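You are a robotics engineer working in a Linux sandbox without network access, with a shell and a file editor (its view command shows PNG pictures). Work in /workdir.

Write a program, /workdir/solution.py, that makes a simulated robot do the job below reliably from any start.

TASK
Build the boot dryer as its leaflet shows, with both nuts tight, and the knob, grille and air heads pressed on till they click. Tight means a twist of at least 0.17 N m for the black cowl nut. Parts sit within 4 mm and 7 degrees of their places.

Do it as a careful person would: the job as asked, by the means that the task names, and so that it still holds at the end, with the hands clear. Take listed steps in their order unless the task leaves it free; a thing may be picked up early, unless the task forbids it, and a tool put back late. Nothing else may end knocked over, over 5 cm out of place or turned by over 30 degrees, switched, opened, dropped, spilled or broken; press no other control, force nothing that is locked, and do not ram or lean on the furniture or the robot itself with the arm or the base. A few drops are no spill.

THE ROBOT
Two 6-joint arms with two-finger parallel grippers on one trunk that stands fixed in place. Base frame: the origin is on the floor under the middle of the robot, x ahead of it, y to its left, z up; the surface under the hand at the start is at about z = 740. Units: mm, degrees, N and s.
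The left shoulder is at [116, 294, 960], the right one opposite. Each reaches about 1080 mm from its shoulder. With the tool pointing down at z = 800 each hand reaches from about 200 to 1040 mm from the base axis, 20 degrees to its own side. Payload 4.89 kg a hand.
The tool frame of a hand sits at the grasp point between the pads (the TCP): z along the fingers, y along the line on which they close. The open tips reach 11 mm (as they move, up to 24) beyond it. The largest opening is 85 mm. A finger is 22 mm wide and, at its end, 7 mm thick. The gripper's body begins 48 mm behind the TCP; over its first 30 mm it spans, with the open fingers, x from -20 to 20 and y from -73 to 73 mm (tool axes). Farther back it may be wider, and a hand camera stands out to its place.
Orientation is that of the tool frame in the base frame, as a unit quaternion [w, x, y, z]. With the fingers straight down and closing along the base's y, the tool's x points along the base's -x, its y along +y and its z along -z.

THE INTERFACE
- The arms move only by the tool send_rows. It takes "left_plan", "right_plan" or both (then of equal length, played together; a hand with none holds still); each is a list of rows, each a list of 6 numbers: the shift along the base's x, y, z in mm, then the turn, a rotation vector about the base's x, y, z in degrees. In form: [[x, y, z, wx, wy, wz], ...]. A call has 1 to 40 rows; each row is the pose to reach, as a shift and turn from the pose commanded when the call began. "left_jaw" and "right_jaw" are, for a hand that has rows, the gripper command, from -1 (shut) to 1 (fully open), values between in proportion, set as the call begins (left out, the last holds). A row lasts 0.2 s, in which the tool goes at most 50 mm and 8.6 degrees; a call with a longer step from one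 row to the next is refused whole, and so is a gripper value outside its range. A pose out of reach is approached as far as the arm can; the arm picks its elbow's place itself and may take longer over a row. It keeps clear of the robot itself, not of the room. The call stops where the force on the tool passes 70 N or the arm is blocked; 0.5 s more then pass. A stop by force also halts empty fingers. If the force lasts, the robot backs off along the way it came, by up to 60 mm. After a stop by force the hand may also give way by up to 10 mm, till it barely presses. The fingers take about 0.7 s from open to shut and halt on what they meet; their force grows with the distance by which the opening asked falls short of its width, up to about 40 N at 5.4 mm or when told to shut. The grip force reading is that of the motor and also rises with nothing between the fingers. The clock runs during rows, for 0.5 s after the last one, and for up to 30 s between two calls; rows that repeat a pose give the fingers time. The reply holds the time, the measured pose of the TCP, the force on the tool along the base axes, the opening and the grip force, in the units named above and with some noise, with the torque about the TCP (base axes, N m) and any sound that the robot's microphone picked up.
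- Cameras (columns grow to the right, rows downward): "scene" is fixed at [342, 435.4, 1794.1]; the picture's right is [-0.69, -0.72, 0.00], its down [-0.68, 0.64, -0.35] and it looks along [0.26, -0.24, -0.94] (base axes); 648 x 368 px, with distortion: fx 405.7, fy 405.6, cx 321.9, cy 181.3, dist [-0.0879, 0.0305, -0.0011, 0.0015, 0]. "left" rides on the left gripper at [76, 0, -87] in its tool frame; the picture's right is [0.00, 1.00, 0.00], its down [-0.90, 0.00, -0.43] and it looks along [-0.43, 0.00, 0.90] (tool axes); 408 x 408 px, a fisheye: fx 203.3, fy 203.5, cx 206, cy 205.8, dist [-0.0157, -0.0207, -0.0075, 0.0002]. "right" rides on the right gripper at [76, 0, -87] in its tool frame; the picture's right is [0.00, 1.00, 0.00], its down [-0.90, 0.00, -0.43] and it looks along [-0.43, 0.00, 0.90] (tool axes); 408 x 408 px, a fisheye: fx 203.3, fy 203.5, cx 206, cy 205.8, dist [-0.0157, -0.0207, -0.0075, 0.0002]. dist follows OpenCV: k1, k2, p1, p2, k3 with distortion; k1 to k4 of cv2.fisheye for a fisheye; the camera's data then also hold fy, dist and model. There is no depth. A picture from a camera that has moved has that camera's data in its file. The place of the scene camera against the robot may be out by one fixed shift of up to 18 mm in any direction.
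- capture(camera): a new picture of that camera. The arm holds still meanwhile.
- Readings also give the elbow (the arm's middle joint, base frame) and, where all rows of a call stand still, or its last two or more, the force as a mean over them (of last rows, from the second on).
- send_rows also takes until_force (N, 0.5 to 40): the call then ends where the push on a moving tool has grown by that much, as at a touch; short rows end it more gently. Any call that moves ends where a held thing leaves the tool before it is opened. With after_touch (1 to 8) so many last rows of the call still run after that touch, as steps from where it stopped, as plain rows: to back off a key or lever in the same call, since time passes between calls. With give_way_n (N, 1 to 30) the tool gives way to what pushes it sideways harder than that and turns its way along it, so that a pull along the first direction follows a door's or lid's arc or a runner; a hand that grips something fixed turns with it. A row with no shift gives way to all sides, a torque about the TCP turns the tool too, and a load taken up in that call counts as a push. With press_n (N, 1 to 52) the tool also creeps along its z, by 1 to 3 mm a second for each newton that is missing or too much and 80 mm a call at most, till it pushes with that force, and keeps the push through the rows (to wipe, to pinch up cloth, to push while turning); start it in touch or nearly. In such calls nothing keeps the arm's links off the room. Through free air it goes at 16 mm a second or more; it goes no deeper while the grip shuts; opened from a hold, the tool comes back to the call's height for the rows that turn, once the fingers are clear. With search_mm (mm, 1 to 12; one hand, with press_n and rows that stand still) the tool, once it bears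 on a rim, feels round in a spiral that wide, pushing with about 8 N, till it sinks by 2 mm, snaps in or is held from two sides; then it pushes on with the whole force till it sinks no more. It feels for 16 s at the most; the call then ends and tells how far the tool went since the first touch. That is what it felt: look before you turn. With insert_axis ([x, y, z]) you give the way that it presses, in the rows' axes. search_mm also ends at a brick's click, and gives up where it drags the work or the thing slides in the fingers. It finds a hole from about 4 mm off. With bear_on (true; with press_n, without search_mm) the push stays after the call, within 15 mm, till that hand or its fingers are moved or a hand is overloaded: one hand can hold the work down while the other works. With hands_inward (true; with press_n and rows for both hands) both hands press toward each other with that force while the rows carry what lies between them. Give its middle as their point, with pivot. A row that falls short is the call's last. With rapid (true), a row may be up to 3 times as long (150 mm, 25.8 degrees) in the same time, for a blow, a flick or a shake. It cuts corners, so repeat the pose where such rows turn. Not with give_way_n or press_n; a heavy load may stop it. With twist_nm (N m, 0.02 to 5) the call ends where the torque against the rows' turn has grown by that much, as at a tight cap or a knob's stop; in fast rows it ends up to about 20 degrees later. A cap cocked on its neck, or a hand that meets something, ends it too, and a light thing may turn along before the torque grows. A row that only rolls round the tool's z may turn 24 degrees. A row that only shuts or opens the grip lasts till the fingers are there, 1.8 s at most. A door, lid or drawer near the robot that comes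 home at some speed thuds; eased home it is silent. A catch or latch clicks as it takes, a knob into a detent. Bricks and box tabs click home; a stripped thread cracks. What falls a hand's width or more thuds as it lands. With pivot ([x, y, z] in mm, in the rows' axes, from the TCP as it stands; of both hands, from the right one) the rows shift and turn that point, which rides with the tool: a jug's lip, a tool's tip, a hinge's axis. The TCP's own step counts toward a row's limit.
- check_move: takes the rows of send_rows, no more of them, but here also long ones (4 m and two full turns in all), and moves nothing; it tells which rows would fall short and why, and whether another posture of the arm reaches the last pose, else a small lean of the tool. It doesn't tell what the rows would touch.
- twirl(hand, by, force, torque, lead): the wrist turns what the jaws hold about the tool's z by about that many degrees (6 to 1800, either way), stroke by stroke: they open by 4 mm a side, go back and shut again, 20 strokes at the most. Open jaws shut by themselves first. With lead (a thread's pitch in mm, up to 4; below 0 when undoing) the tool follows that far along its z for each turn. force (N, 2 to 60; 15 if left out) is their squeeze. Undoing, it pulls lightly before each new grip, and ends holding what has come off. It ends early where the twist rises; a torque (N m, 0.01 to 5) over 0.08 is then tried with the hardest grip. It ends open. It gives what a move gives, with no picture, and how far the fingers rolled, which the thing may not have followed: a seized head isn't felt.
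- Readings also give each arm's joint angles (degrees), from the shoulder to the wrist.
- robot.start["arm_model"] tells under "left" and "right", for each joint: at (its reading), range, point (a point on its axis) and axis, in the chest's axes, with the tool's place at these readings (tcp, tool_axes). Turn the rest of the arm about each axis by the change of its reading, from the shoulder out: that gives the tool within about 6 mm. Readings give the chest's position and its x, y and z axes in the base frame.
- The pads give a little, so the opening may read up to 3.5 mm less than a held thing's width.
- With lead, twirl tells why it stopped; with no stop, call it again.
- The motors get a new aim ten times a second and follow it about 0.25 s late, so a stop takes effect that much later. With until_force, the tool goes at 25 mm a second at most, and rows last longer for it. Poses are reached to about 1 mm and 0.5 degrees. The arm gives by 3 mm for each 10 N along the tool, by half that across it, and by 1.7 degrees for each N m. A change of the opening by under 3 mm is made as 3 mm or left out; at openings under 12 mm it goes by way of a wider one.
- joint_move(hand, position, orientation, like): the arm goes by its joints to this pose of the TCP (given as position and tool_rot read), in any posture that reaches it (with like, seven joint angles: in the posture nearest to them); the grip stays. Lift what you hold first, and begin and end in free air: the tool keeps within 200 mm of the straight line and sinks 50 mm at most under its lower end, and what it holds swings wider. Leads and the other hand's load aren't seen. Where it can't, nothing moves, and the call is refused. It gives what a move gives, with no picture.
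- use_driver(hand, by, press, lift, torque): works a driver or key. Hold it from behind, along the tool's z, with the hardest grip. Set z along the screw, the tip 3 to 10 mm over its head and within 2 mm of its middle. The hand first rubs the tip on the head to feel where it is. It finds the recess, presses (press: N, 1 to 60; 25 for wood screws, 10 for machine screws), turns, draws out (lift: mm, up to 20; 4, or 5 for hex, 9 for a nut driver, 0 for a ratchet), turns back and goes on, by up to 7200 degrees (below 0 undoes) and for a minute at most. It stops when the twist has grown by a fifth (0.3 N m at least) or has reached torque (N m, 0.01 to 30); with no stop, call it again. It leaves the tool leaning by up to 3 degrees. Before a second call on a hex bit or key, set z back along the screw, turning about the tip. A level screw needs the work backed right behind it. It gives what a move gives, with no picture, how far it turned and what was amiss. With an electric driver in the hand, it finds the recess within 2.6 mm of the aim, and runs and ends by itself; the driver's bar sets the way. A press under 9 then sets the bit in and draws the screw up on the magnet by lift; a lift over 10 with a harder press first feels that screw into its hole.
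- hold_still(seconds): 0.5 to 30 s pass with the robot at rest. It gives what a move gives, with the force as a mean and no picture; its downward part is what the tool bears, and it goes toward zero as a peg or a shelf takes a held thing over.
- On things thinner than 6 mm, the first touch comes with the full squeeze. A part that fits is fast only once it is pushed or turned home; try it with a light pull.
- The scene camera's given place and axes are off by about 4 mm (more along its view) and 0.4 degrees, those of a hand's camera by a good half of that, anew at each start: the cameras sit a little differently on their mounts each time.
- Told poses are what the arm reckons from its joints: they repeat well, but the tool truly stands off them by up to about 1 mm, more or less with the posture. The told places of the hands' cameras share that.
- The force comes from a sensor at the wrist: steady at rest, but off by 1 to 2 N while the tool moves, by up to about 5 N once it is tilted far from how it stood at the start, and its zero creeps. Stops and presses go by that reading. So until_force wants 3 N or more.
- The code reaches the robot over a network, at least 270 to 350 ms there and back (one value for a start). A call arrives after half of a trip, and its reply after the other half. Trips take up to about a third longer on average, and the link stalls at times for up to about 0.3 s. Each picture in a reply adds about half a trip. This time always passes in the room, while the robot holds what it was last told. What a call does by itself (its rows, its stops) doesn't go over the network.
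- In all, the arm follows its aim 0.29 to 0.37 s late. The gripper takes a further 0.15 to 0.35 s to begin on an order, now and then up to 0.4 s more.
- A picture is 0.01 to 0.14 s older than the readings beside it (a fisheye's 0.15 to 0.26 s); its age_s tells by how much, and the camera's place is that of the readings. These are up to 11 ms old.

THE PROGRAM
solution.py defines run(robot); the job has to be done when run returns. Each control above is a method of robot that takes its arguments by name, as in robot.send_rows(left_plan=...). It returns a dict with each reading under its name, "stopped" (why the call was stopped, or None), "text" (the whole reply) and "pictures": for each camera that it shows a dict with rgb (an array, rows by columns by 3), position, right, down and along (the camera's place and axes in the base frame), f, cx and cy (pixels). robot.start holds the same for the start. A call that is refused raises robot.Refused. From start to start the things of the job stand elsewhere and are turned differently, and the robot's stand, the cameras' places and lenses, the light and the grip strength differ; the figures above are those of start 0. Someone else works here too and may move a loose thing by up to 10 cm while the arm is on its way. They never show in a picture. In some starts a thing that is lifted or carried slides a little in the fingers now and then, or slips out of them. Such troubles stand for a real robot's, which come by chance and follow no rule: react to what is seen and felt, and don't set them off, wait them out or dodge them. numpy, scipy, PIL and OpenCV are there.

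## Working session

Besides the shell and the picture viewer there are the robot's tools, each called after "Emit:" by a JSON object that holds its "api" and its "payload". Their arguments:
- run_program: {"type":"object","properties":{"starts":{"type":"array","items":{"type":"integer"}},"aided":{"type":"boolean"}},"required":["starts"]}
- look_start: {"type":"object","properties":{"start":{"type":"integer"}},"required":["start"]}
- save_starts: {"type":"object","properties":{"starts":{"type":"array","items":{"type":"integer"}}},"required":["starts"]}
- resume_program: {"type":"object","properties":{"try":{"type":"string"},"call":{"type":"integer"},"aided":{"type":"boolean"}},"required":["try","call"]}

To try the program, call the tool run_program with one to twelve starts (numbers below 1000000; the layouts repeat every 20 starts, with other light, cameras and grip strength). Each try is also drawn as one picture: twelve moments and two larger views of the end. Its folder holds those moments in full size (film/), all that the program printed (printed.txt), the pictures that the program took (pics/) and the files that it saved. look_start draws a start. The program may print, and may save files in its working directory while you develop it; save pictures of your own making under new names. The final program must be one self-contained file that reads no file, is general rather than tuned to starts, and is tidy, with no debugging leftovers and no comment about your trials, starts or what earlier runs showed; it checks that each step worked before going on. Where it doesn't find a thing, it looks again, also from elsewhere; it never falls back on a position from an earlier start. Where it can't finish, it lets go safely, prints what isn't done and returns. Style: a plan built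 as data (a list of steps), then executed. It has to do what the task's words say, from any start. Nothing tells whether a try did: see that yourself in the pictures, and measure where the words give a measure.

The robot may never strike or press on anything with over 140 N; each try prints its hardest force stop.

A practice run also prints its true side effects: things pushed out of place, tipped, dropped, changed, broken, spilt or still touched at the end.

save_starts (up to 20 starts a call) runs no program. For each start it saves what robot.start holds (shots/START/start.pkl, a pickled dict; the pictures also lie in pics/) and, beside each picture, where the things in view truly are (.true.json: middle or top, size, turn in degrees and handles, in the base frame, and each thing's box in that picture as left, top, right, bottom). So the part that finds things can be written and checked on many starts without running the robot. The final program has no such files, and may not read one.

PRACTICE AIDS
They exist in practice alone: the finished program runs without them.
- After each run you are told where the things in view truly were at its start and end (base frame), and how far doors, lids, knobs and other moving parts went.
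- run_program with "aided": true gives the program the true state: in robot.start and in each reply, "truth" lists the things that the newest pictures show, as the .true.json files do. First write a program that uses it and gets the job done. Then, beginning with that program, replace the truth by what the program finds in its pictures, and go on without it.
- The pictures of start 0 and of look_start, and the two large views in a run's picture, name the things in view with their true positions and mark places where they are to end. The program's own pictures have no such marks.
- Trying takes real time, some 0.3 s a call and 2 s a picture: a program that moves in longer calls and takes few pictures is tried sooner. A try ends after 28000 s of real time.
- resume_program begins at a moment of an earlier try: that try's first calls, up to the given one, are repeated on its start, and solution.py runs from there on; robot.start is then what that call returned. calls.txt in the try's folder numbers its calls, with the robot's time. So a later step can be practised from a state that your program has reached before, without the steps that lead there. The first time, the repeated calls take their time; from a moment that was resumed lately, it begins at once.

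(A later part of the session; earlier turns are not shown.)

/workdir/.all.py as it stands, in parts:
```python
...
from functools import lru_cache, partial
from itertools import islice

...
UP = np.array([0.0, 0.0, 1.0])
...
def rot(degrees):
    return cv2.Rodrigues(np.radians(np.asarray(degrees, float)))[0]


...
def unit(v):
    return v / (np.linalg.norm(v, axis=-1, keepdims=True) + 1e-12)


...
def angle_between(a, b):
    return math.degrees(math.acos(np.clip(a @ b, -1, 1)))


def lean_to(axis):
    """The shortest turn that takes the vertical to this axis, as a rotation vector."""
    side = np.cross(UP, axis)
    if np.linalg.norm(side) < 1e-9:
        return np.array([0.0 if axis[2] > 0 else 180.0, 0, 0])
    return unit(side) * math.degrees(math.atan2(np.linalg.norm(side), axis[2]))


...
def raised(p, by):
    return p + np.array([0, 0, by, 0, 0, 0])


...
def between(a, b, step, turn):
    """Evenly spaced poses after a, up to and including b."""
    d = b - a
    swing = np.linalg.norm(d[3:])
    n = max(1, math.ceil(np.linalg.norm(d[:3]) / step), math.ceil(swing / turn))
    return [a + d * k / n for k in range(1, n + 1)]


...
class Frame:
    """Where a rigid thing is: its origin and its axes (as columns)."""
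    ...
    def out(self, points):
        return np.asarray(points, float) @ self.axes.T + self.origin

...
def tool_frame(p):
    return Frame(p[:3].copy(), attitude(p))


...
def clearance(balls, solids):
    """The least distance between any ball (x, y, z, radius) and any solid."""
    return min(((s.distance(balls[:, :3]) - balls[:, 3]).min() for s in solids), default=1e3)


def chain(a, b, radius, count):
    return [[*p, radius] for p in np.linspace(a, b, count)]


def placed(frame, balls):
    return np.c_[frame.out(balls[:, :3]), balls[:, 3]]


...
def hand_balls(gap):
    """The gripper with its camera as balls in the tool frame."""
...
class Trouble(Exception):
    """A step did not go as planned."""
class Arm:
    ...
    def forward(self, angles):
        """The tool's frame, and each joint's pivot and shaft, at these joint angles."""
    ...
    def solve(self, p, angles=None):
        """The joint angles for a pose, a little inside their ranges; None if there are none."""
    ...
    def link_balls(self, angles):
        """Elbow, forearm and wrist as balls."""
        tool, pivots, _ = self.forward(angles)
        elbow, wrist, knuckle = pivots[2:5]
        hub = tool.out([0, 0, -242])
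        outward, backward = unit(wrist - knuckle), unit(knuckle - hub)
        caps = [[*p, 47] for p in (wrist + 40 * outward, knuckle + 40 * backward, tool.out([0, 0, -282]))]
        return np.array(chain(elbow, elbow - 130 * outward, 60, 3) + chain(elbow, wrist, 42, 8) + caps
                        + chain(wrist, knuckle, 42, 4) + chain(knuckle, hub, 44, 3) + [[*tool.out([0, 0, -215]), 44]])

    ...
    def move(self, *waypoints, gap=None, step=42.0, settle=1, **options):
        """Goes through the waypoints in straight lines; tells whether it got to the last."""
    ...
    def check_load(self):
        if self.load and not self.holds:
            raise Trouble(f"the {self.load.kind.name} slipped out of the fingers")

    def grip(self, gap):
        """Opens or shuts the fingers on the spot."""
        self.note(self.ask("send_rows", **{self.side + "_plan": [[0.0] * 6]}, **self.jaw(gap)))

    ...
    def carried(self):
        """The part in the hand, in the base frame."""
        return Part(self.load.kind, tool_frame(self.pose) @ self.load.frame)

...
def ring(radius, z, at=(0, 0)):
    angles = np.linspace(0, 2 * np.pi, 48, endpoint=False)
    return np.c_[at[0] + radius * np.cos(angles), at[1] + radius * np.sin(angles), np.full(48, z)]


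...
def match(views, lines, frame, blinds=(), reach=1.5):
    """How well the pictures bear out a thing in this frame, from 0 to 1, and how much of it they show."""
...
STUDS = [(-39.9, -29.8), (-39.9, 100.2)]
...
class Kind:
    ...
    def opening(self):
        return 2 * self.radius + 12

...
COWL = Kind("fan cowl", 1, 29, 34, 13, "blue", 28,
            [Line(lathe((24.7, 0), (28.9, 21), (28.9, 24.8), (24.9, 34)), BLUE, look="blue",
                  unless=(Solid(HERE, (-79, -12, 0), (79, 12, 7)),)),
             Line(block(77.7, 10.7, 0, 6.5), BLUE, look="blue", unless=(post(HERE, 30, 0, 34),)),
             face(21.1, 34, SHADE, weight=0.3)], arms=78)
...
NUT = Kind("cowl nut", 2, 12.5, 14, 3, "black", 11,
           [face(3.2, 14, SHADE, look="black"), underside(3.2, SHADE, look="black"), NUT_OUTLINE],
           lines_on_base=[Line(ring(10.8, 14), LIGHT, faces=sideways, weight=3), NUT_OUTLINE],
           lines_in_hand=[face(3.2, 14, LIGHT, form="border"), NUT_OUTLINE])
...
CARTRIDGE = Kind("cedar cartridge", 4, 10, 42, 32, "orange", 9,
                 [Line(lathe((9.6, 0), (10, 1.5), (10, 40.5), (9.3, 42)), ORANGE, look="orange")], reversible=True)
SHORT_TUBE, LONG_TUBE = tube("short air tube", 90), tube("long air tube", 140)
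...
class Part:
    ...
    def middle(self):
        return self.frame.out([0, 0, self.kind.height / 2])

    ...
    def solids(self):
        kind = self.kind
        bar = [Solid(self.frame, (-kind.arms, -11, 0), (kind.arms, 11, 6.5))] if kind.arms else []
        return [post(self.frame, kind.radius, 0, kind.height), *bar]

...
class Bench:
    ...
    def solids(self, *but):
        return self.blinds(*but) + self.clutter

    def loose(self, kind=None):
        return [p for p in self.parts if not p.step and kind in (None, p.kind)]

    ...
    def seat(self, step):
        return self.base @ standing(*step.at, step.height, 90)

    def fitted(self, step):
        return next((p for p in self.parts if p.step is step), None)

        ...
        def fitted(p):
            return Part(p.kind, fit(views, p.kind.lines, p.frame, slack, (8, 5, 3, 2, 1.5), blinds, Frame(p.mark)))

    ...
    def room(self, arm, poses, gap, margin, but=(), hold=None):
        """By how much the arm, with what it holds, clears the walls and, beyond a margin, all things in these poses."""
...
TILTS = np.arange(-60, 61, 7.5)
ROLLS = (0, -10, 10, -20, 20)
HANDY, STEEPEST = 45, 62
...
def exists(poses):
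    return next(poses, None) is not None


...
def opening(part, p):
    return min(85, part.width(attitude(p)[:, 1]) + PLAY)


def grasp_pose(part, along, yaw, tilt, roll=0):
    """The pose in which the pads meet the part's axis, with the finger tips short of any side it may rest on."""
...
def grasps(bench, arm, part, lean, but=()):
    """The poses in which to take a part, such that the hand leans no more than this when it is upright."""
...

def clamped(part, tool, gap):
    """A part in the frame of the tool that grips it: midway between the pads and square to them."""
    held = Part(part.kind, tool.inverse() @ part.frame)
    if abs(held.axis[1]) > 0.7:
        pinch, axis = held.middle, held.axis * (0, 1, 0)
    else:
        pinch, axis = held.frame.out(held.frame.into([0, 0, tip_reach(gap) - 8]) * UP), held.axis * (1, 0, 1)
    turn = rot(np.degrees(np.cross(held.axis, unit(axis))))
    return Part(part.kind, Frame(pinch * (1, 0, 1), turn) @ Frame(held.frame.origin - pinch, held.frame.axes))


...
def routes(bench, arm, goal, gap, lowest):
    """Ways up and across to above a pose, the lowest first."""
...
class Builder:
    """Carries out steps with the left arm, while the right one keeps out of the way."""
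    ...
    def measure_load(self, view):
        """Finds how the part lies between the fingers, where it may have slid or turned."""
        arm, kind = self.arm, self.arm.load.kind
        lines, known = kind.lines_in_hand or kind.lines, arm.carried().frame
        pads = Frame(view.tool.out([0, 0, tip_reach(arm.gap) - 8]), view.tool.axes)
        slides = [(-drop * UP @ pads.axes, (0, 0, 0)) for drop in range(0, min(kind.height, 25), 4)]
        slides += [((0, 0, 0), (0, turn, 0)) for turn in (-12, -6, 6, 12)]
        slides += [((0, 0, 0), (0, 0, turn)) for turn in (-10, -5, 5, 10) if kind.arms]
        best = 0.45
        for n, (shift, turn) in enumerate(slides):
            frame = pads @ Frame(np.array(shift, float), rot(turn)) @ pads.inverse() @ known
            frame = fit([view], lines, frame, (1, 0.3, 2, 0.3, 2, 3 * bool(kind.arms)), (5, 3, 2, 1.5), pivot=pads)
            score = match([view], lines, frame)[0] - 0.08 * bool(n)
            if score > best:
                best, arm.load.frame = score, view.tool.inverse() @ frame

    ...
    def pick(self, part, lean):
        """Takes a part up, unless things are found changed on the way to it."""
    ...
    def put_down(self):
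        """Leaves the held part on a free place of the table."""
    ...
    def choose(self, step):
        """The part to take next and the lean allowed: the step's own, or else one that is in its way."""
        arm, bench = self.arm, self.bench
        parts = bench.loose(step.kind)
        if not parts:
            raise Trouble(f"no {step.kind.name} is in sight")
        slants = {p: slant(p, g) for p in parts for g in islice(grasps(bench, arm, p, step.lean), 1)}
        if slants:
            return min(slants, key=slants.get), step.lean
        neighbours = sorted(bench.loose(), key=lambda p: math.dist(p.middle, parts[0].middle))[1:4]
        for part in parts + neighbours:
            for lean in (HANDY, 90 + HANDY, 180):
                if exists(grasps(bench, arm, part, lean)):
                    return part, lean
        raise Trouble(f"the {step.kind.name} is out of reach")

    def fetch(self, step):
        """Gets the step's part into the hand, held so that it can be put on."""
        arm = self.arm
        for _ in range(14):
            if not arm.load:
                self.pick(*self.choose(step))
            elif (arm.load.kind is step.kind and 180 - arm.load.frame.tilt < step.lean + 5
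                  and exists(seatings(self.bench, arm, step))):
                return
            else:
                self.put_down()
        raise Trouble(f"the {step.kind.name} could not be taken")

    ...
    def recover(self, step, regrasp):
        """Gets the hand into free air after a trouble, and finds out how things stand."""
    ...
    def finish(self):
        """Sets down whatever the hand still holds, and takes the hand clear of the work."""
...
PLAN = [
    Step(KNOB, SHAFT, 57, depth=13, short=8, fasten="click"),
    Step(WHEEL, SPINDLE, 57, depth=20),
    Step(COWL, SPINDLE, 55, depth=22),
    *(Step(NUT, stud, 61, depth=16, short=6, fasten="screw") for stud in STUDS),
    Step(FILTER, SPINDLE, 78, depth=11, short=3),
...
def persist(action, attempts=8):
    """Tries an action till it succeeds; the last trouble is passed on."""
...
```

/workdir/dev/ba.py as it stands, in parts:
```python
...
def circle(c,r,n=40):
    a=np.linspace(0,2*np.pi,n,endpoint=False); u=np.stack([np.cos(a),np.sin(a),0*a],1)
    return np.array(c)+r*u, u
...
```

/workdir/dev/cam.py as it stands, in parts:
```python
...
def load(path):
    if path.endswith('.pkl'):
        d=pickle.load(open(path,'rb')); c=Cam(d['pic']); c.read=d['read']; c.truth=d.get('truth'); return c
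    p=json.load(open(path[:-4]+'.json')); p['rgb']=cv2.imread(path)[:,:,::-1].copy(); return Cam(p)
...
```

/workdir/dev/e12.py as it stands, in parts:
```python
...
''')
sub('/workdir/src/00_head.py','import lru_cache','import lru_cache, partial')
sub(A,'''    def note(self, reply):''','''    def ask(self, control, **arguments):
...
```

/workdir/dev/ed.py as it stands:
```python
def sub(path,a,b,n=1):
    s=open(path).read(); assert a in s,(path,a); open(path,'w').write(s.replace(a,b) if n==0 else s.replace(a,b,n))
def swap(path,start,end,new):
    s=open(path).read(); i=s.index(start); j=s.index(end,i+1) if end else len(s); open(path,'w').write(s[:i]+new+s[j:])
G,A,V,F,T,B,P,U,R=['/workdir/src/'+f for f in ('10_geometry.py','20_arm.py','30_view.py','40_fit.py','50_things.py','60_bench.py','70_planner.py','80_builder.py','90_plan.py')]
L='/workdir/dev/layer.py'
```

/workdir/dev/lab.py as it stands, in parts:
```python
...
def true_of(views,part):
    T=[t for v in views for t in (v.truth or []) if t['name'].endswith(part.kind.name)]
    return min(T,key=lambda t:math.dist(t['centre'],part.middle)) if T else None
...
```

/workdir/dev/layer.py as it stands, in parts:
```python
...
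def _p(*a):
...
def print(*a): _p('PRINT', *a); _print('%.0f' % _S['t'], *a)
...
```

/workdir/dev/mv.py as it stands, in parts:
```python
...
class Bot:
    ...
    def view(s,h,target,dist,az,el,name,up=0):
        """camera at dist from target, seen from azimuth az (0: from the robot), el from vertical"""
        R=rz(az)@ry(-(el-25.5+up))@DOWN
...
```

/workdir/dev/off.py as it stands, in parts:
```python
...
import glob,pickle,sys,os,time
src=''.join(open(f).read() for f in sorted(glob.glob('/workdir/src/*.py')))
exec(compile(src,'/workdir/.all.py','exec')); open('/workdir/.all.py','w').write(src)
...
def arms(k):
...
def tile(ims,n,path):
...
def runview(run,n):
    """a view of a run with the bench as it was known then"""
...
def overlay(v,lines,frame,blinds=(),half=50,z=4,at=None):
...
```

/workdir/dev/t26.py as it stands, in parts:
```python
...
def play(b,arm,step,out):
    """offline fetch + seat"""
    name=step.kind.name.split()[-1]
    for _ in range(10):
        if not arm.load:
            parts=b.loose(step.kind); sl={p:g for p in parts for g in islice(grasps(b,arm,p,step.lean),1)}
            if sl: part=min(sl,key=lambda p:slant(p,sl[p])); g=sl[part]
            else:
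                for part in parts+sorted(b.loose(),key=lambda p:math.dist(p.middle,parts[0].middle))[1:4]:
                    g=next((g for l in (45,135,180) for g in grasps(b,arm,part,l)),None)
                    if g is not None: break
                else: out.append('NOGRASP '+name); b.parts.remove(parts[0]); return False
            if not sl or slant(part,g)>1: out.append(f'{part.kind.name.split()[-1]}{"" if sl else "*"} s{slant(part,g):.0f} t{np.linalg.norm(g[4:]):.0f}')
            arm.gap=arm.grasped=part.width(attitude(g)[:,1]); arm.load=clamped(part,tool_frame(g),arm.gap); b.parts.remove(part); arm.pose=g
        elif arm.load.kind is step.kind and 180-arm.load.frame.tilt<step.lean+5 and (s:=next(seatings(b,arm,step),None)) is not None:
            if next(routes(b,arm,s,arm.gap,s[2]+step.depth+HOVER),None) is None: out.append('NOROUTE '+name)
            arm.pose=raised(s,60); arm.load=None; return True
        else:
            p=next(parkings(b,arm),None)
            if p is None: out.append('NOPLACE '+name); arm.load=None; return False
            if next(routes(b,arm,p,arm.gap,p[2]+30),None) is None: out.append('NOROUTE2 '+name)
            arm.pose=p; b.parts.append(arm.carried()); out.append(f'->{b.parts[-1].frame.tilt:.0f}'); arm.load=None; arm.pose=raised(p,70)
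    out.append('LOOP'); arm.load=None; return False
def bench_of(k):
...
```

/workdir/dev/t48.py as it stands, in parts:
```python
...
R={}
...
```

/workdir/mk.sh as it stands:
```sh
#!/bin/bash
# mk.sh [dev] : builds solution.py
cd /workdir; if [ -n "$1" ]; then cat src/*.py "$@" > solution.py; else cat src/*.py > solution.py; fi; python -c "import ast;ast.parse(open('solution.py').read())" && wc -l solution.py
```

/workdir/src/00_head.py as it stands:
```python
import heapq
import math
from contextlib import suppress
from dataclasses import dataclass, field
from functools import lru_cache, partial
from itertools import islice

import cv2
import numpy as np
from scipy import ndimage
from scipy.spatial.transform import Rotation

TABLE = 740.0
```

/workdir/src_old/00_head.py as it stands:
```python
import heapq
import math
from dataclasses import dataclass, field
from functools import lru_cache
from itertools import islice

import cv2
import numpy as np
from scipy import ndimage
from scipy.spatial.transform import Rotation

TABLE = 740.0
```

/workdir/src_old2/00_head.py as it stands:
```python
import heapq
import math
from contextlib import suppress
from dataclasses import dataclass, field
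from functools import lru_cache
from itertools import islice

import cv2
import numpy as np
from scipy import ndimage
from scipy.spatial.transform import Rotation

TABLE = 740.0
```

View /workdir/shots/1/pics/000_scene.png

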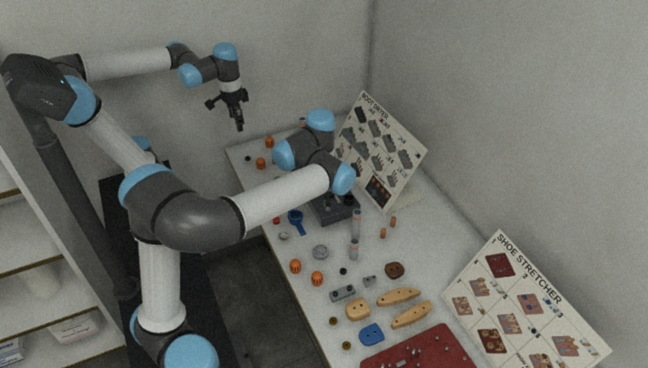

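```bash
cd /workdir/dev; export OMP_NUM_THREADS=1; grep -n "pick.*cartridge\|load v5[0-9]" ../runs/015_start101/log.txt | head -20; cat a.txt | tail -3; cat > t50.py <<'E'
from t26 import *
np.set_printoptions(suppress=True,precision=1,linewidth=200)
b,arm=bench_of(1)
part=min(b.loose(CARTRIDGE),key=lambda p:math.dist(p.middle[:2],(880,426)))
res=[]
for yaw in range(-180,180,15):
  for tilt in np.arange(-60,61,7.5):
   for roll in (0,10,-10,20,-20,30,-30):
    p=grasp_pose(part,40,yaw,tilt,roll)
    ang=arm.solve(p)
    if ang is None: continue
    hand=placed(tool_frame(p),hand_balls(round(opening(part,p)))); link=arm.link_balls(ang)+(0,0,0,6)
    res.append((b.room(arm,[p,raised(p,90)],opening(part,p),0.5,(part,))-2,(yaw,float(tilt),roll),clearance(hand,b.walls),clearance(link,b.walls),clearance(hand,b.leaflet),clearance(link,b.leaflet),clearance(hand,[s for q in b.parts if q is not part for s in q.solids()]+b.clutter)))
res.sort(key=lambda r:-r[0])
for r in res[:15]: print(np.round(r[0],1),r[1],np.round(r[2:],1))
print(len(res))
res=[r for r in res if r[1][2]==0]
res.sort(key=lambda r:-min(r[2:6]))
for r in res[:12]: print(np.round(r[0],1),r[1],np.round(r[2:],1))
E
python t50.py
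```

```text
102:   648 #200   pick True cedar cartridge [567.  408.6 740. ] tilt 0 hand [566.8 408.4 795.4 -30.3   0.1  -0. ] gap 19.9 true [-1.   0.4  0. ] t2
112:   678 #217   pick True cedar cartridge [ 776.6 -120.4  740. ] tilt 0 hand [ 776.8 -120.3  795.4   -0.     0.     0. ] gap 19.6 true [-0.6  0.4  0. ] t0
122:   708 #234   pick True cedar cartridge [835.7 -90.8 740. ] tilt 0 hand [833.4 -91.  797.1   0.3   0.   -7.3] gap 19.6 true [-0.7 -0.2  0. ] t0
123:   713 #237   load v50 pinch [-0.  -0.3 -0.6] turn [0.2 0.4 0. ] m 0.94/0.56 true [-0.5 -0.4 -0.7] t0
133:   744 #251   pick True cedar cartridge [880.4 424.5 740. ] tilt 0 hand [875.  423.6 796.6 -75.1   4.8 -19.3] gap 21.3 true [2.6 2.5 1. ] t5
134:   754 #255   load v54 pinch [ 0.2 -0.1 -0. ] turn [ 0.   0.7 -0. ] m 0.44/0.51 true [-1.8  0.9 -0.8] t7
140:   773 #267   pick True cedar cartridge [557.4 -92.  740. ] tilt 0 hand [557.8 -92.1 795.7 -75.2   0.1   0.2] gap 19.9 true [-0.4  2.   0. ] t0
141:   778 #270   load v57 pinch [-0.2 -0.  -1.2] turn [0.  0.5 0. ] m 0.76/0.48 true [-0.7  0.9 -0.6] t0
6 12 s knob s7 t7; nut s22 t22; cartridge s22 t22; tube s15 t15; head s7 t7; head s22 t22
7 13 s cartridge s7 t7; cartridge s30 t30; tube s30 t30; head s22 t22
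8 13 s nut s7 t7; nut s22 t22; cartridge s15 t15; tube s22 t22; head s30 t30
-0.3 (-75, 7.5, -30) [98.2 20.3  2.2 95.7 50.2]
-0.3 (105, -7.5, 30) [132.4  20.2   2.2  95.7  50.9]
-4.2 (120, 7.5, 30) [124.5   1.4  -1.7 102.   39.1]
-4.2 (-60, -7.5, -30) [ 96.1   1.4  -1.7 102.   26.3]
-5.4 (-75, 0.0, -30) [ 84.8  -3.4   7.  101.7  48.1]
-5.5 (105, 0.0, 30) [119.2  -3.5   7.  101.7  46.7]
-5.9 (-75, 7.5, -20) [94.5 13.5 -3.4 74.  61. ]
-5.9 (105, -7.5, 20) [128.5  13.4  -3.4  74.   61. ]
-6.3 (-60, 0.0, -30) [106.9  22.8  -3.8  92.7  31.8]
-6.3 (120, 0.0, 30) [135.6  22.7  -3.8  92.7  50.7]
-6.7 (-90, 15.0, -30) [ 95.8  17.   -4.2 101.9  56.1]
-6.7 (90, -15.0, 30) [130.7  17.   -4.2 101.9  56.1]
-6.8 (-90, 7.5, -20) [81.9 -4.8  4.4 82.1 61.2]
-6.8 (90, -7.5, 20) [118.8  -4.8   4.4  82.1  61.2]
-7.1 (-90, 15.0, -20) [98.  21.4 -4.6 80.  64.2]
1915
-19.1 (-105, 7.5, 0) [ 85.   -4.9 -16.6  29.8  78.3]
-19.1 (75, -7.5, 0) [118.9  -4.9 -16.6  29.8  78.3]
-20.5 (-120, 7.5, 0) [ 91.5  -7.6 -18.   36.2  76.7]
-20.5 (60, -7.5, 0) [120.   -7.6 -18.   36.2  76.7]
-21.1 (15, -30.0, 0) [110.7  -3.4 -18.6 104.   18.7]
-21.4 (15, -37.5, 0) [113.3   2.2 -18.9 116.   10.3]
-21.5 (-90, 7.5, 0) [ 82.8  -4.  -19.   23.2  86. ]
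-21.5 (90, -7.5, 0) [120.   -4.1 -19.   23.2  86. ]
-22.2 (15, -45.0, 0) [115.6   7.1 -19.7 124.3   6.9]
-22.6 (15, -22.5, 0) [108.   -9.9 -20.1  88.8  32.9]
-22.8 (15, -52.5, 0) [117.6  11.1 -20.3 128.9   5.4]
-1002.0 (15, -60.0, 0) [119.2  14.1 -20.7 129.4   4.3]
```

```bash
cd /workdir/dev; export OMP_NUM_THREADS=1; cat > t51.py <<'E'
from off import *
ims=[]
for k in (1,4,9,13):
    A,r=arms(k); pic=r.start['pictures']['scene']
    R=np.array([pic[x] for x in ('right','down','along')]); K=np.array([[pic['f'],0,pic['cx']],[0,pic['fy'],pic['cy']],[0,0,1]])
    def pr(P): return cv2.projectPoints((np.array(P,float)-pic['position'])@R.T,np.zeros(3),np.zeros(3),K,np.array(pic['dist']))[0][:,0]
    for s in ('left','right'):
        a=A[s]; tool,piv,_=a.forward(a.angles); c=pr(piv[4:5])[0].astype(int); h=60; z=4
        c=np.clip(c,h,(648-h,368-h))
        im=cv2.resize(np.clip(pic['rgb'][c[1]-h:c[1]+h,c[0]-h:c[0]+h,::-1]*1.5,0,255).astype(np.uint8),None,fx=z,fy=z,interpolation=cv2.INTER_CUBIC)
        wrist,knuckle=piv[3:5]; hub=tool.out([0,0,-242])
        for o,d in ((wrist,unit(wrist-knuckle)),(knuckle,unit(knuckle-hub)),(hub,-tool.axes[:,2])):
            F=Frame(o,rot(lean_to(d)))
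            for rr,zz,col in ((40,60,(0,255,0)),(40,0,(0,0,255))):
                for p in pr(F.out(ring(rr,zz))): cv2.circle(im,tuple(((p-c+h+0.5)*z).astype(int).tolist()),1,col,-1)
        ims.append(im)
    print(piv.round(),tool.origin.round())
tile(ims,4,'/workdir/pics/a.png')
E
python t51.py
```

```text
[[  60. -420.  960.]
 [   8. -292.  960.]
 [ 163. -370. 1369.]
 [ 512. -227. 1261.]
 [ 464. -110. 1261.]
 [ 556.  -72. 1161.]] [ 556.  -71. 1019.]
[[  60. -420.  960.]
 [   2. -295.  960.]
 [ 172. -360. 1366.]
 [ 522. -197. 1298.]
 [ 468.  -82. 1298.]
 [ 559.  -40. 1198.]] [ 560.  -40. 1056.]
[[  60. -420.  960.]
 [ -23. -309.  960.]
 [ 155. -340. 1366.]
 [ 467. -107. 1320.]
 [ 391.   -5. 1320.]
 [ 471.   55. 1220.]] [ 471.   55. 1078.]
[[  60. -420.  960.]
 [ -21. -308.  960.]
 [ 161. -338. 1365.]
 [ 466. -117. 1257.]
 [ 391.  -14. 1257.]
 [ 472.   45. 1156.]] [ 472.   45. 1014.]
```

View /workdir/pics/a.png

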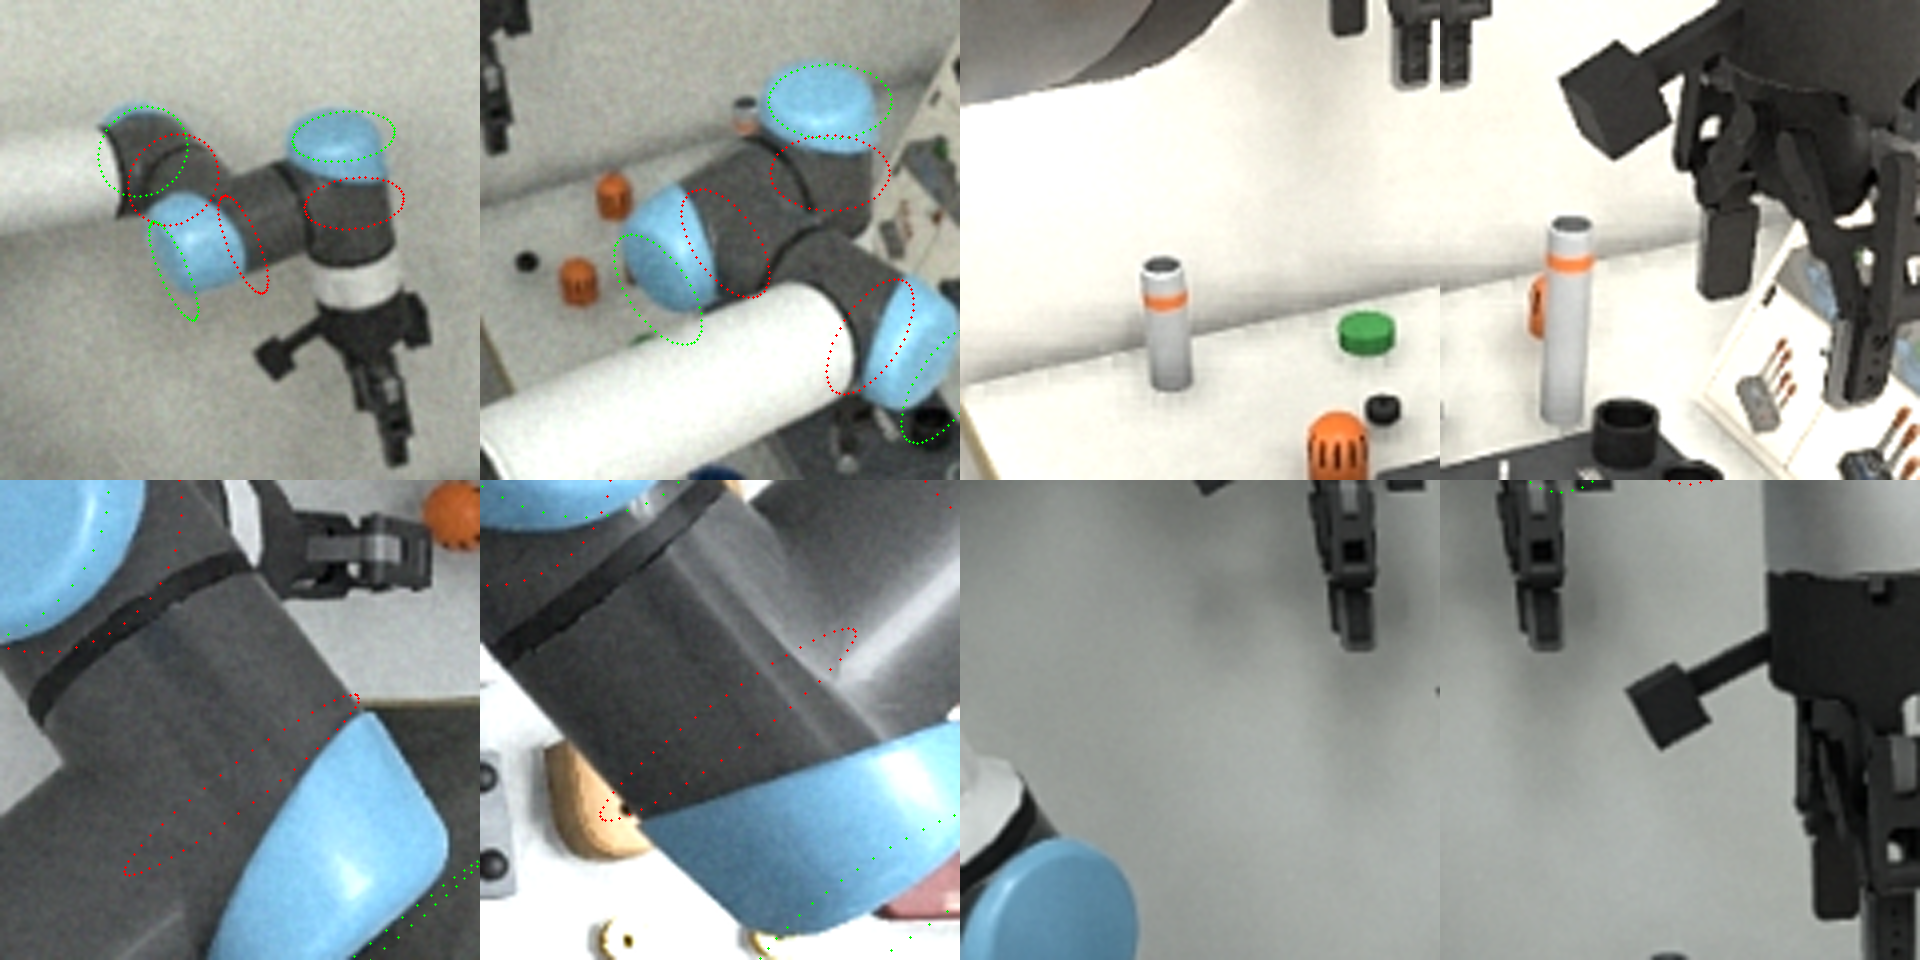

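```bash
cd /workdir/dev; export OMP_NUM_THREADS=1; python - <<'E'
from ed import *
sub(A,"caps = [[*p, 47] for p in (wrist + 40 * outward, knuckle + 40 * backward, tool.out([0, 0, -282]))]","caps = [[*p, 44] for p in (wrist + 24 * outward, knuckle + 24 * backward, tool.out([0, 0, -266]))]")
E
python t50.py | head -30; cat a.txt | tail -1
```

```text
5.2 (-90, 7.5, -30) [ 80.8  11.8   7.7 104.3  50.4]
5.2 (90, -7.5, 30) [117.5  11.8   7.7 104.3  50.4]
4.5 (-75, 0.0, -30) [ 84.8  15.4   7.  101.7  48.1]
4.5 (105, 0.0, 30) [119.2  15.3   7.  101.7  46.7]
3.3 (-75, 0.0, -20) [80.   6.7  5.8 81.4 63.4]
3.3 (105, 0.0, 20) [114.5   6.6   5.8  81.4  63.4]
1.9 (-90, 7.5, -20) [81.9 14.   4.4 82.1 61.2]
1.9 (90, -7.5, 20) [118.8  14.    4.4  82.1  61.2]
-0.3 (-75, 7.5, -30) [98.2 39.2  2.2 95.7 50.2]
-0.3 (105, -7.5, 30) [132.4  39.1   2.2  95.7  50.9]
-1.2 (-60, -7.5, -20) [85.9  1.6  1.3 86.4 43.4]
-2.6 (-60, -15.0, -30) [ 86.7  -0.6   0.2 111.7  23.2]
-2.6 (120, 15.0, 30) [114.2  -0.6   0.2 111.7  29.6]
-4.2 (120, 7.5, 30) [124.5  20.2  -1.7 102.   39.1]
-4.2 (-60, -7.5, -30) [ 96.1  20.3  -1.7 102.   26.3]
1915
-15.3 (0, -30.0, 0) [ 97.1 -12.4 -12.8 111.1  16.5]
-14.8 (0, -37.5, 0) [ 97.1 -12.8 -12.3 123.8  13. ]
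-15.6 (0, -22.5, 0) [ 97.1 -12.3 -13.1  95.   22.1]
-15.8 (0, -45.0, 0) [ 97.1 -13.8 -12.  132.6  10.2]
-15.9 (-90, 0.0, 0) [ 66.9 -13.8 -13.4  30.4  80.8]
-15.8 (-30, 0.0, 0) [105.1 -13.8 -13.3  30.4  54.6]
-15.8 (-105, 0.0, 0) [ 69.7 -13.8  -5.4  30.4  77.6]
-15.8 (-120, 0.0, 0) [ 77.8 -13.8  -8.2  30.4  80.8]
-15.9 (60, 0.0, 0) [106.9 -13.9  -8.2  30.4  80.8]
-15.9 (75, 0.0, 0) [104.4 -13.9  -5.4  30.4  77.6]
-15.9 (90, 0.0, 0) [104.9 -13.9  -5.4  30.4  80.8]
-17.1 (0, -52.5, 0) [ 97.1 -15.1 -11.8 137.7  -4. ]
9 9 s nut* s30 t30; ->0; filter s7 t7; head s7 t7
```

```bash
cd /workdir/dev; export OMP_NUM_THREADS=1; python t48.py 017_start117 017_start119 017_start100 017_start101; grep -n "air head" ../runs/017_start117/log.txt | head -30
```

```text
117 17 heat knob err [ 0.32 -1.93 -1.33] before [ 0.09 -1.53 -2.73] tilt 180 0.2 m 0.93
117 21 heat knob err [ 0.12 -2.48 -0.03] before [-0.1  -2.35  0.7 ] tilt 179 0.5 m 0.94
117 30 heat knob err [-1.11 -0.28 -0.74] before [-1.73 -0.26 -1.56] tilt 177 0.5 m 0.97
117 39 heat knob err [ 0.45 -1.14 -2.5 ] before [ 0.06  0.03 -2.85] tilt 177 0.6 m 0.94
117 44 heat knob err [ 1.9  -1.43 -0.35] before [ 2.14 -1.82  0.2 ] tilt 178 0.2 m 0.96
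117 133 air head err [-0.9   3.95 12.3 ] before [ 0.06 -0.04  2.23] tilt 4 1.4 m 0.85
119 62 short air tube err [ 0.18 -0.48 -8.98] before [ 0.08 -0.14 -8.62] tilt 3 1.5 m 0.68
119 71 long air tube err [-0.12 -0.42 -3.96] before [  0.3    0.45 -19.3 ] tilt 1 1.0 m 0.90
119 76 long air tube err [-0.87  0.03 -3.67] before [-0.66  0.68 -0.5 ] tilt 0 0.5 m 0.95
119 80 long air tube err [-0.37  0.53 -2.84] before [0.03 1.28 0.3 ] tilt 1 0.4 m 0.92
101 216 air head err [ 0.09  0.53 -2.59] before [ 0.93  0.95 -5.9 ] tilt 1 0.3 m 0.93
{'heat knob': (11, np.float64(-0.2), np.float64(1.2)), 'fan wheel': (4, np.float64(-1.0), np.float64(0.2)), 'fan cowl': (4, np.float64(-0.9), np.float64(0.6)), 'cowl nut': (8, np.float64(0.0), np.float64(0.2)), 'dust filter': (5, np.float64(0.6), np.float64(0.5)), 'fan grille': (4, np.float64(-1.5), np.float64(0.2)), 'cedar cartridge': (14, np.float64(-0.4), np.float64(0.6)), 'short air tube': (8, np.float64(-2.6), np.float64(2.5)), 'long air tube': (8, np.float64(-2.1), np.float64(1.3)), 'air head': (57, np.float64(-1.0), np.float64(1.8))}
293:  1305 #546 STEP 15 air head
296:  1321 #553   pick True air head [ 540.1 -179.2  762. ] tilt 0 hand [ 540.4 -178.8  770.2  -59.8    0.1   -0.1] gap 38.7 true [-85.1 643.2   0. ] t0
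304:  1339 #564   inspect v117 air head score 0.90 h 4.2 true [-262.4  424.5 -136.9] t0
305:  1339 #564 STEP 16 air head
308:  1353 #571   pick True air head [500.3  90.5 762. ] tilt 0 hand [500.1  90.2 769.7 -60.2  -0.1  -0.2] gap 38.7 true [-45.3 373.5   0. ] t0
316:  1371 #582   inspect v121 air head score 0.89 h 2.3 true [-262.6  350.6 -136.9] t0
317:  1371 #582 STEP 17 air head
320:  1387 #589   pick True air head [454.7 463.4 762. ] tilt 0 hand [455.4 459.8 771.7 -90.2  15.    0.1] gap 38.7 true [1.3 0.6 0. ] t0
322:  1390 #591 PRINT Trying again: the air head slipped out of the fingers.
323:  1392 #592   search ['air head']
324:  1399 #596   suspect v124 air head [609.8 529.1 759.5] axis [ 21. -98.  -0.] m 0.94 true [ 0.2 -0.1 -0.5] t95
325:  1411 #604   FOUND v126 air head [609.7 530.1 759.5] axis [ 26. -97.  -0.] tilt 90 m 0.89 true [ 0.3 -1.1 -0.5] t95
327:  1411 #604 STEP 17 air head
330:  1426 #612   pick True air head [727.7 501.3 762. ] tilt 0 hand [729.4 495.1 773.2 105.1  29.    7.9] gap 38.7 true [-117.7   27.7   -3. ] t95
338:  1444 #623   inspect v130 air head score 0.70 h 4.7 true [-108.3  341.8 -189.9] t95
339:  1444 #623 STEP 18 air head
342:  1458 #630   pick True air head [608.6 530.7 759.5] tilt 90 hand [612.1 521.1 769.5 107.6  43.2  13.2] gap 38.7 true [ 1.4 -2.7 -0.5] t95
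343:  1458 #630   put down air head
350:  1486 #646   pick True air head [510.3 -37.6 762. ] tilt 0 hand [510.3 -37.8 770.1 105.2  -0.    0.2] gap 38.7 true [-0.3 -1.4  0. ] t0
358:  1505 #657   inspect v137 air head score 0.75 h 5.4 true [-0.5  0.6  0.1] t1
```

```bash
cd /workdir/dev; export OMP_NUM_THREADS=1; cat > t52.py <<'E'
exec(open('/workdir/dev/lab.py').read())
class B: pass
ims=[]
for run,n in (('017_start117',133),('017_start119',62),('017_start119',71),('017_start101',216)):
    v=runview(run,n); s=B(); s.arm=v.arm; p0=v.arm.carried(); Builder.measure_load(s,v); p=v.arm.carried(); t=true_of([v],p)
    true=Frame(p0.frame.origin+np.array(t['centre'])-p0.middle,p0.frame.axes)
    for f in (p0.frame,p.frame,true):
        ims.append(overlay(v,p.kind.lines,f,half=100,z=2,at=v.tool.out([0,0,10]))); print(n,match([v],p.kind.lines,f))
tile(ims,3,'/workdir/pics/a.png')
E
python t52.py
```

```text
133 (np.float64(0.4788121658617923), np.float64(0.7283960617283951))
133 (np.float64(0.8499888243931119), np.float64(0.7027037027027028))
133 (np.float64(0.4657326421969194), np.float64(0.7108443734939759))
62 (np.float64(0.5490188585226465), np.float64(0.48212389490790897))
62 (np.float64(0.6809916464154905), np.float64(0.4773449578503688))
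62 (np.float64(0.3653292800286773), np.float64(0.4825178671328671))
71 (np.float64(0.10701040974961028), np.float64(0.6475057094791999))
71 (np.float64(0.8989326576876752), np.float64(0.656319288383681))
71 (np.float64(0.6319048620712728), np.float64(0.6589519975186103))
216 (np.float64(0.05472034106013495), np.float64(0.5757585757575758))
216 (np.float64(0.9270895646557629), np.float64(0.6041676666666667))
216 (np.float64(0.20833227650592465), np.float64(0.6105273157894737))
```

View /workdir/pics/a.png

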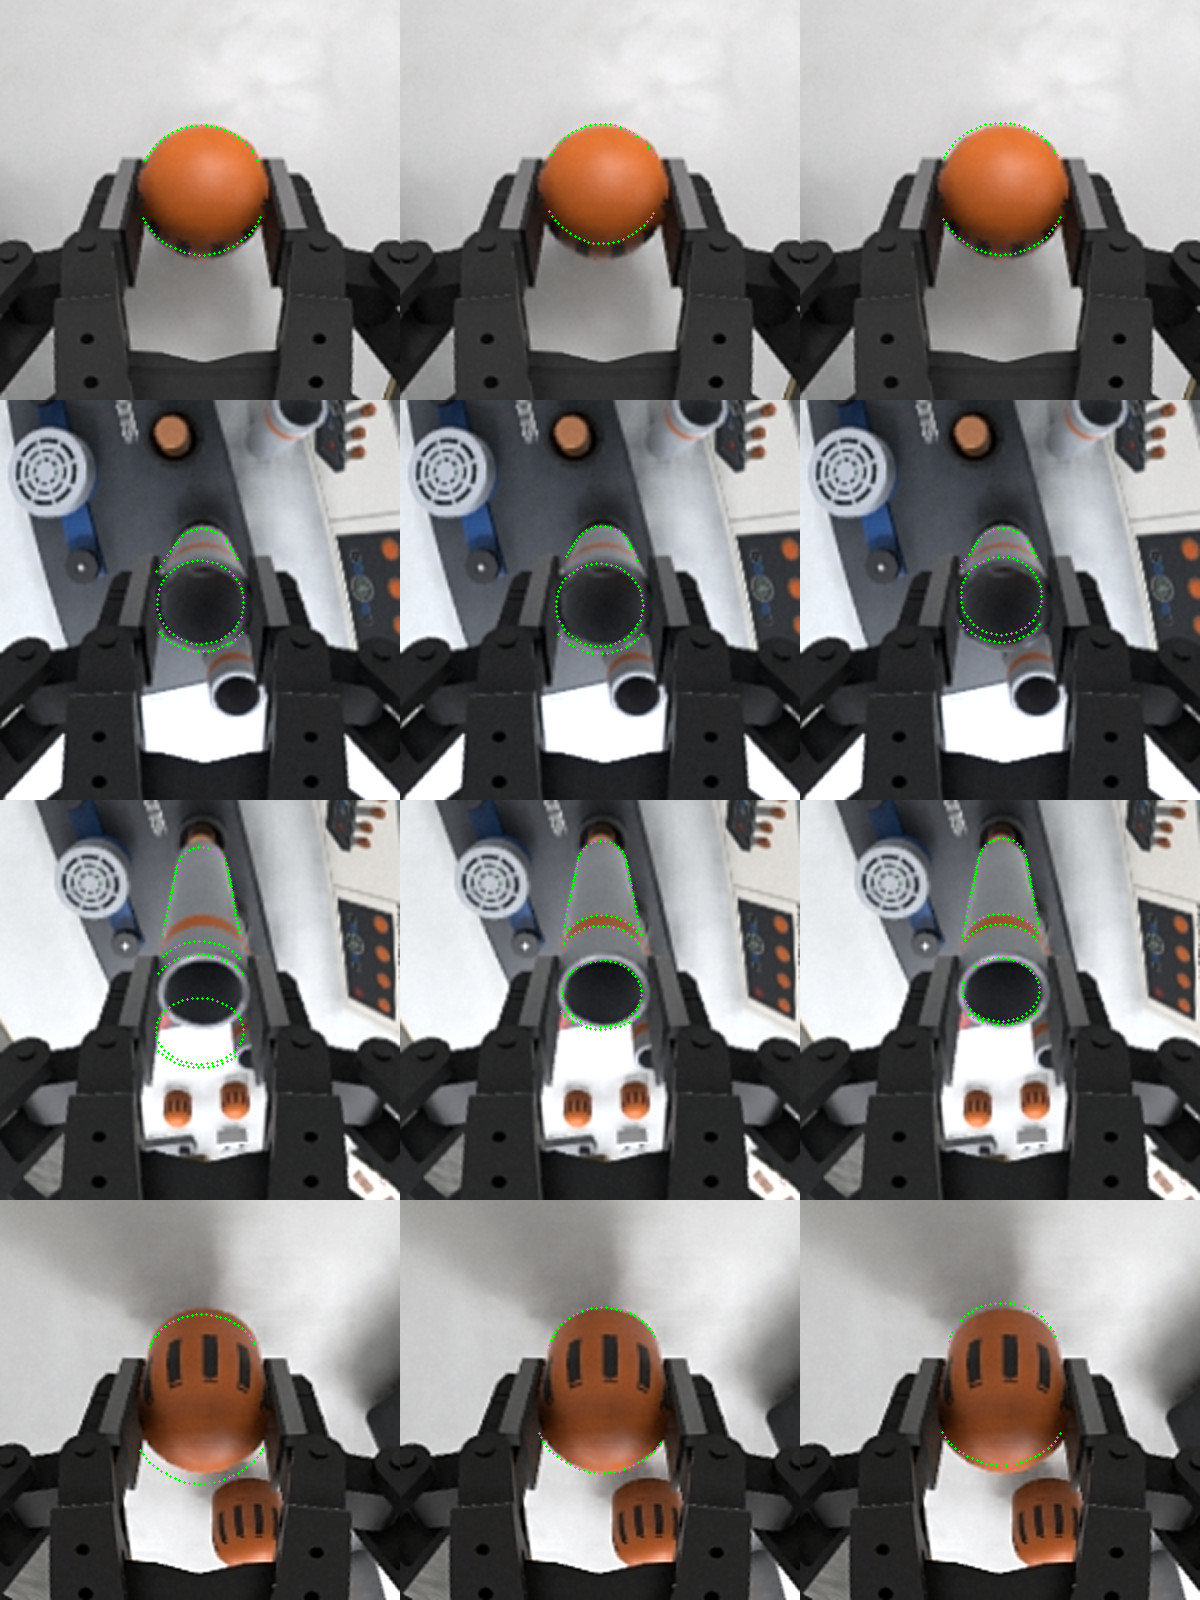

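```bash
cd /workdir/dev; export OMP_NUM_THREADS=1; cat > e14.py <<'E'
from ed import *
sub(U,"""        slides = [(-drop * UP @ pads.axes, (0, 0, 0)) for drop in range(0, min(kind.height, 25), 4)]
""","""        aslant = angle_between(unit(view.eye - pads.origin), UP) > 20
        slides = [(-drop * UP @ pads.axes, (0, 0, 0)) for drop in range(0, min(kind.height, 25) if aslant else 1, 4)]
""")
swap(U,"        neighbours = sorted(bench.loose()","    def fetch(","""        blockers = (p for part in parts for p in in_the_way(bench, arm, part))
        for part in itertools.chain(parts, blockers):
            for lean in (HANDY, 90 + HANDY, 180):
                if exists(grasps(bench, arm, part, lean)):
                    return part, lean
        raise Trouble(f"the {step.kind.name} is out of reach")

""")
sub('/workdir/src/00_head.py',"import heapq\n","import heapq\nimport itertools\n")
sub(P,"def clamped(","""def in_the_way(bench, arm, part):
    \"\"\"The loose parts that keep the hand from taking this one.\"\"\"
    loose = bench.loose()
    for p in islice(grasps(bench, arm, part, 180, loose), 3):
        for other in loose:
            rest = [q for q in loose if q is not other]
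            if other is not part and bench.room(arm, [p, raised(p, 90)], opening(part, p), 0.5, rest) < 2:
                yield other


def clamped(""")
sub(P,"ROLLS = (0, -10, 10, -20, 20)","ROLLS = (0, -10, 10, -20, 20, -27, 27)")
sub('/workdir/dev/t26.py',"parts+sorted(b.loose(),key=lambda p:math.dist(p.middle,parts[0].middle))[1:4]","itertools.chain(parts,(p for q in parts for p in in_the_way(b,arm,q)))")
E
python e14.py; python t48.py 017_start117 017_start119 | grep -v knob & python t26.py 1 10 0; wait
```

```text
119 62 short air tube err [ 0.18 -0.48 -8.98] before [ 0.08 -0.14 -8.62] tilt 3 1.5 m 0.68
119 71 long air tube err [-0.12 -0.42 -3.96] before [  0.3    0.45 -19.3 ] tilt 1 1.0 m 0.90
119 76 long air tube err [-0.87  0.03 -3.67] before [-0.66  0.68 -0.5 ] tilt 0 0.5 m 0.95
119 80 long air tube err [-0.37  0.53 -2.84] before [0.03 1.28 0.3 ] tilt 1 0.4 m 0.92
1 21 s nut s15 t15; cartridge s7 t7; cartridge* s20 t20; tube s15 t15; head s30 t30
10 10 s knob* s22 t22; ->0; cowl s7 t7; nut s7 t7; tube s22 t22; head s7 t7
0 13 s filter s15 t15; cartridge s22 t22; cartridge s30 t30; tube s22 t22
```

```bash
cd /workdir/dev; export OMP_NUM_THREADS=1; cat > e15.py <<'E'
from ed import *
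import re,glob
for f in glob.glob('/workdir/src/*.py'):
    s=open(f).read(); t=re.sub(r'(?<![\w.])chain\(','beads(',s).replace('itertools.chain','chain').replace('import itertools\n','').replace('from itertools import islice','from itertools import chain, islice')
    open(f,'w').write(t)
sub('/workdir/dev/t26.py','itertools.chain','chain')
sub(U,"""                self.pick(*self.choose(step))
""","""                part, lean = self.choose(step)
                self.pick(part, lean)
                if arm.load and lean > HANDY:
                    self.put_down()
""")
E
python e15.py; grep -n "beads\|chain" ../src/*.py | cut -c1-150
cat > hD.py <<'E'
import random
_D = {'armed': False}
_travel = Builder.travel
def _travel2(B, goals, gap=None, above=0.0):
    arm = B.arm
    if not (_D['armed'] and arm.load): return _travel(B, goals, gap, above)
    _D['armed'] = False; rnd = _D['rnd']
    goal = next(goals); way = next(routes(B.bench, arm, goal, arm.gap, goal[2] + above))
    poses = [p for a, b in zip((arm.pose, *way), way) for p in between(a, b, 42, 7.5) + [b]]
    k = min(len(poses) - 1, rnd.randint(1, 8)); a = rnd.uniform(0, 6.28); t = rnd.uniform(4, 16) * (0.5 if arm.load.kind is LONG_TUBE else 1)
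    arm.move(*[p for p in way if p[2] <= poses[k][2] and p is way[0]], poses[k])
    arm.move(poses[k] + (0, 0, 5, 0, t * math.cos(a), t * math.sin(a)))
    _p('  DROP', arm.load.kind.name, arm.carried().frame.origin, 'tilt %.0f' % t)
    arm.grip(arm.gap + 14); arm.move(raised(arm.pose, 1), settle=2); arm.move(raised(poses[k], 45)); arm.grip(0)
    arm.check_load()
Builder.travel = _travel2
def _tighten(B, step):
    arm, bench = B.arm, B.bench
    bench.fitted(step).frame = bench.seat(step)
Builder.tighten = _tighten
def _run(robot):
    B = Builder(robot); persist(B.survey); _D['rnd'] = random.Random(int(B.bench.base.origin[0] * 100))
    bad = []
    for step in PLAN:
        if any(s.at == step.at for s in bad) or (step.kind is NUT and any(s.kind is COWL for s in bad)): continue
        if step.kind is NUT and step.at == STUDS[1]: continue
        _D['armed'] = True
        try: persist(partial(B.attempt, step), 6)
        except Trouble as t:
            print('FAILED', PLAN.index(step), step.kind.name, t); bad.append(step)
            with suppress(Trouble): B.recover(step, True)
    B.finish()
E
cd ..; ./mk.sh dev/layer.py dev/hD.py
```

```text
../src/00_head.py:6:from itertools import chain, islice
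../src/10_geometry.py:152:def beads(a, b, radius, count):
../src/20_arm.py:19:            balls += beads((0.7 * x, s * (half + 9.5), tip - 10), (0.7 * x, s * (half + 9.5), tip - 40), 4.5, 5)
../src/20_arm.py:21:            balls += beads((x, s * (half + 12), tip - 44), (x, s * (half + 26), tip - 49), 7.5, 3)
../src/20_arm.py:22:            balls += beads((0.6 * x, s * (half + 26), tip - 54), (0.6 * x, s * knee[0], knee[1]), 8, 6)
../src/20_arm.py:23:            balls += beads((1.8 * x, s * (half + 8), tip - 48), (1.8 * x, s * 14, -77), 8, 5)
../src/20_arm.py:24:        balls += beads((0, s * knee[0], knee[1]), (0, s * 35, -84), 11, 3)
../src/20_arm.py:122:        return np.array(beads(elbow, elbow - 130 * outward, 60, 3) + beads(elbow, wrist, 42, 8) + caps
../src/20_arm.py:123:                        + beads(wrist, knuckle, 42, 4) + beads(knuckle, hub, 44, 3) + [[*tool.out([0, 0, -215]), 44]])
../src/60_bench.py:150:        points = placed(part.frame, np.array(beads((0, 0, 3), (0, 0, part.kind.height - 3), 0, 4)))
../src/80_builder.py:204:        for part in chain(parts, blockers):
1829 solution.py
```

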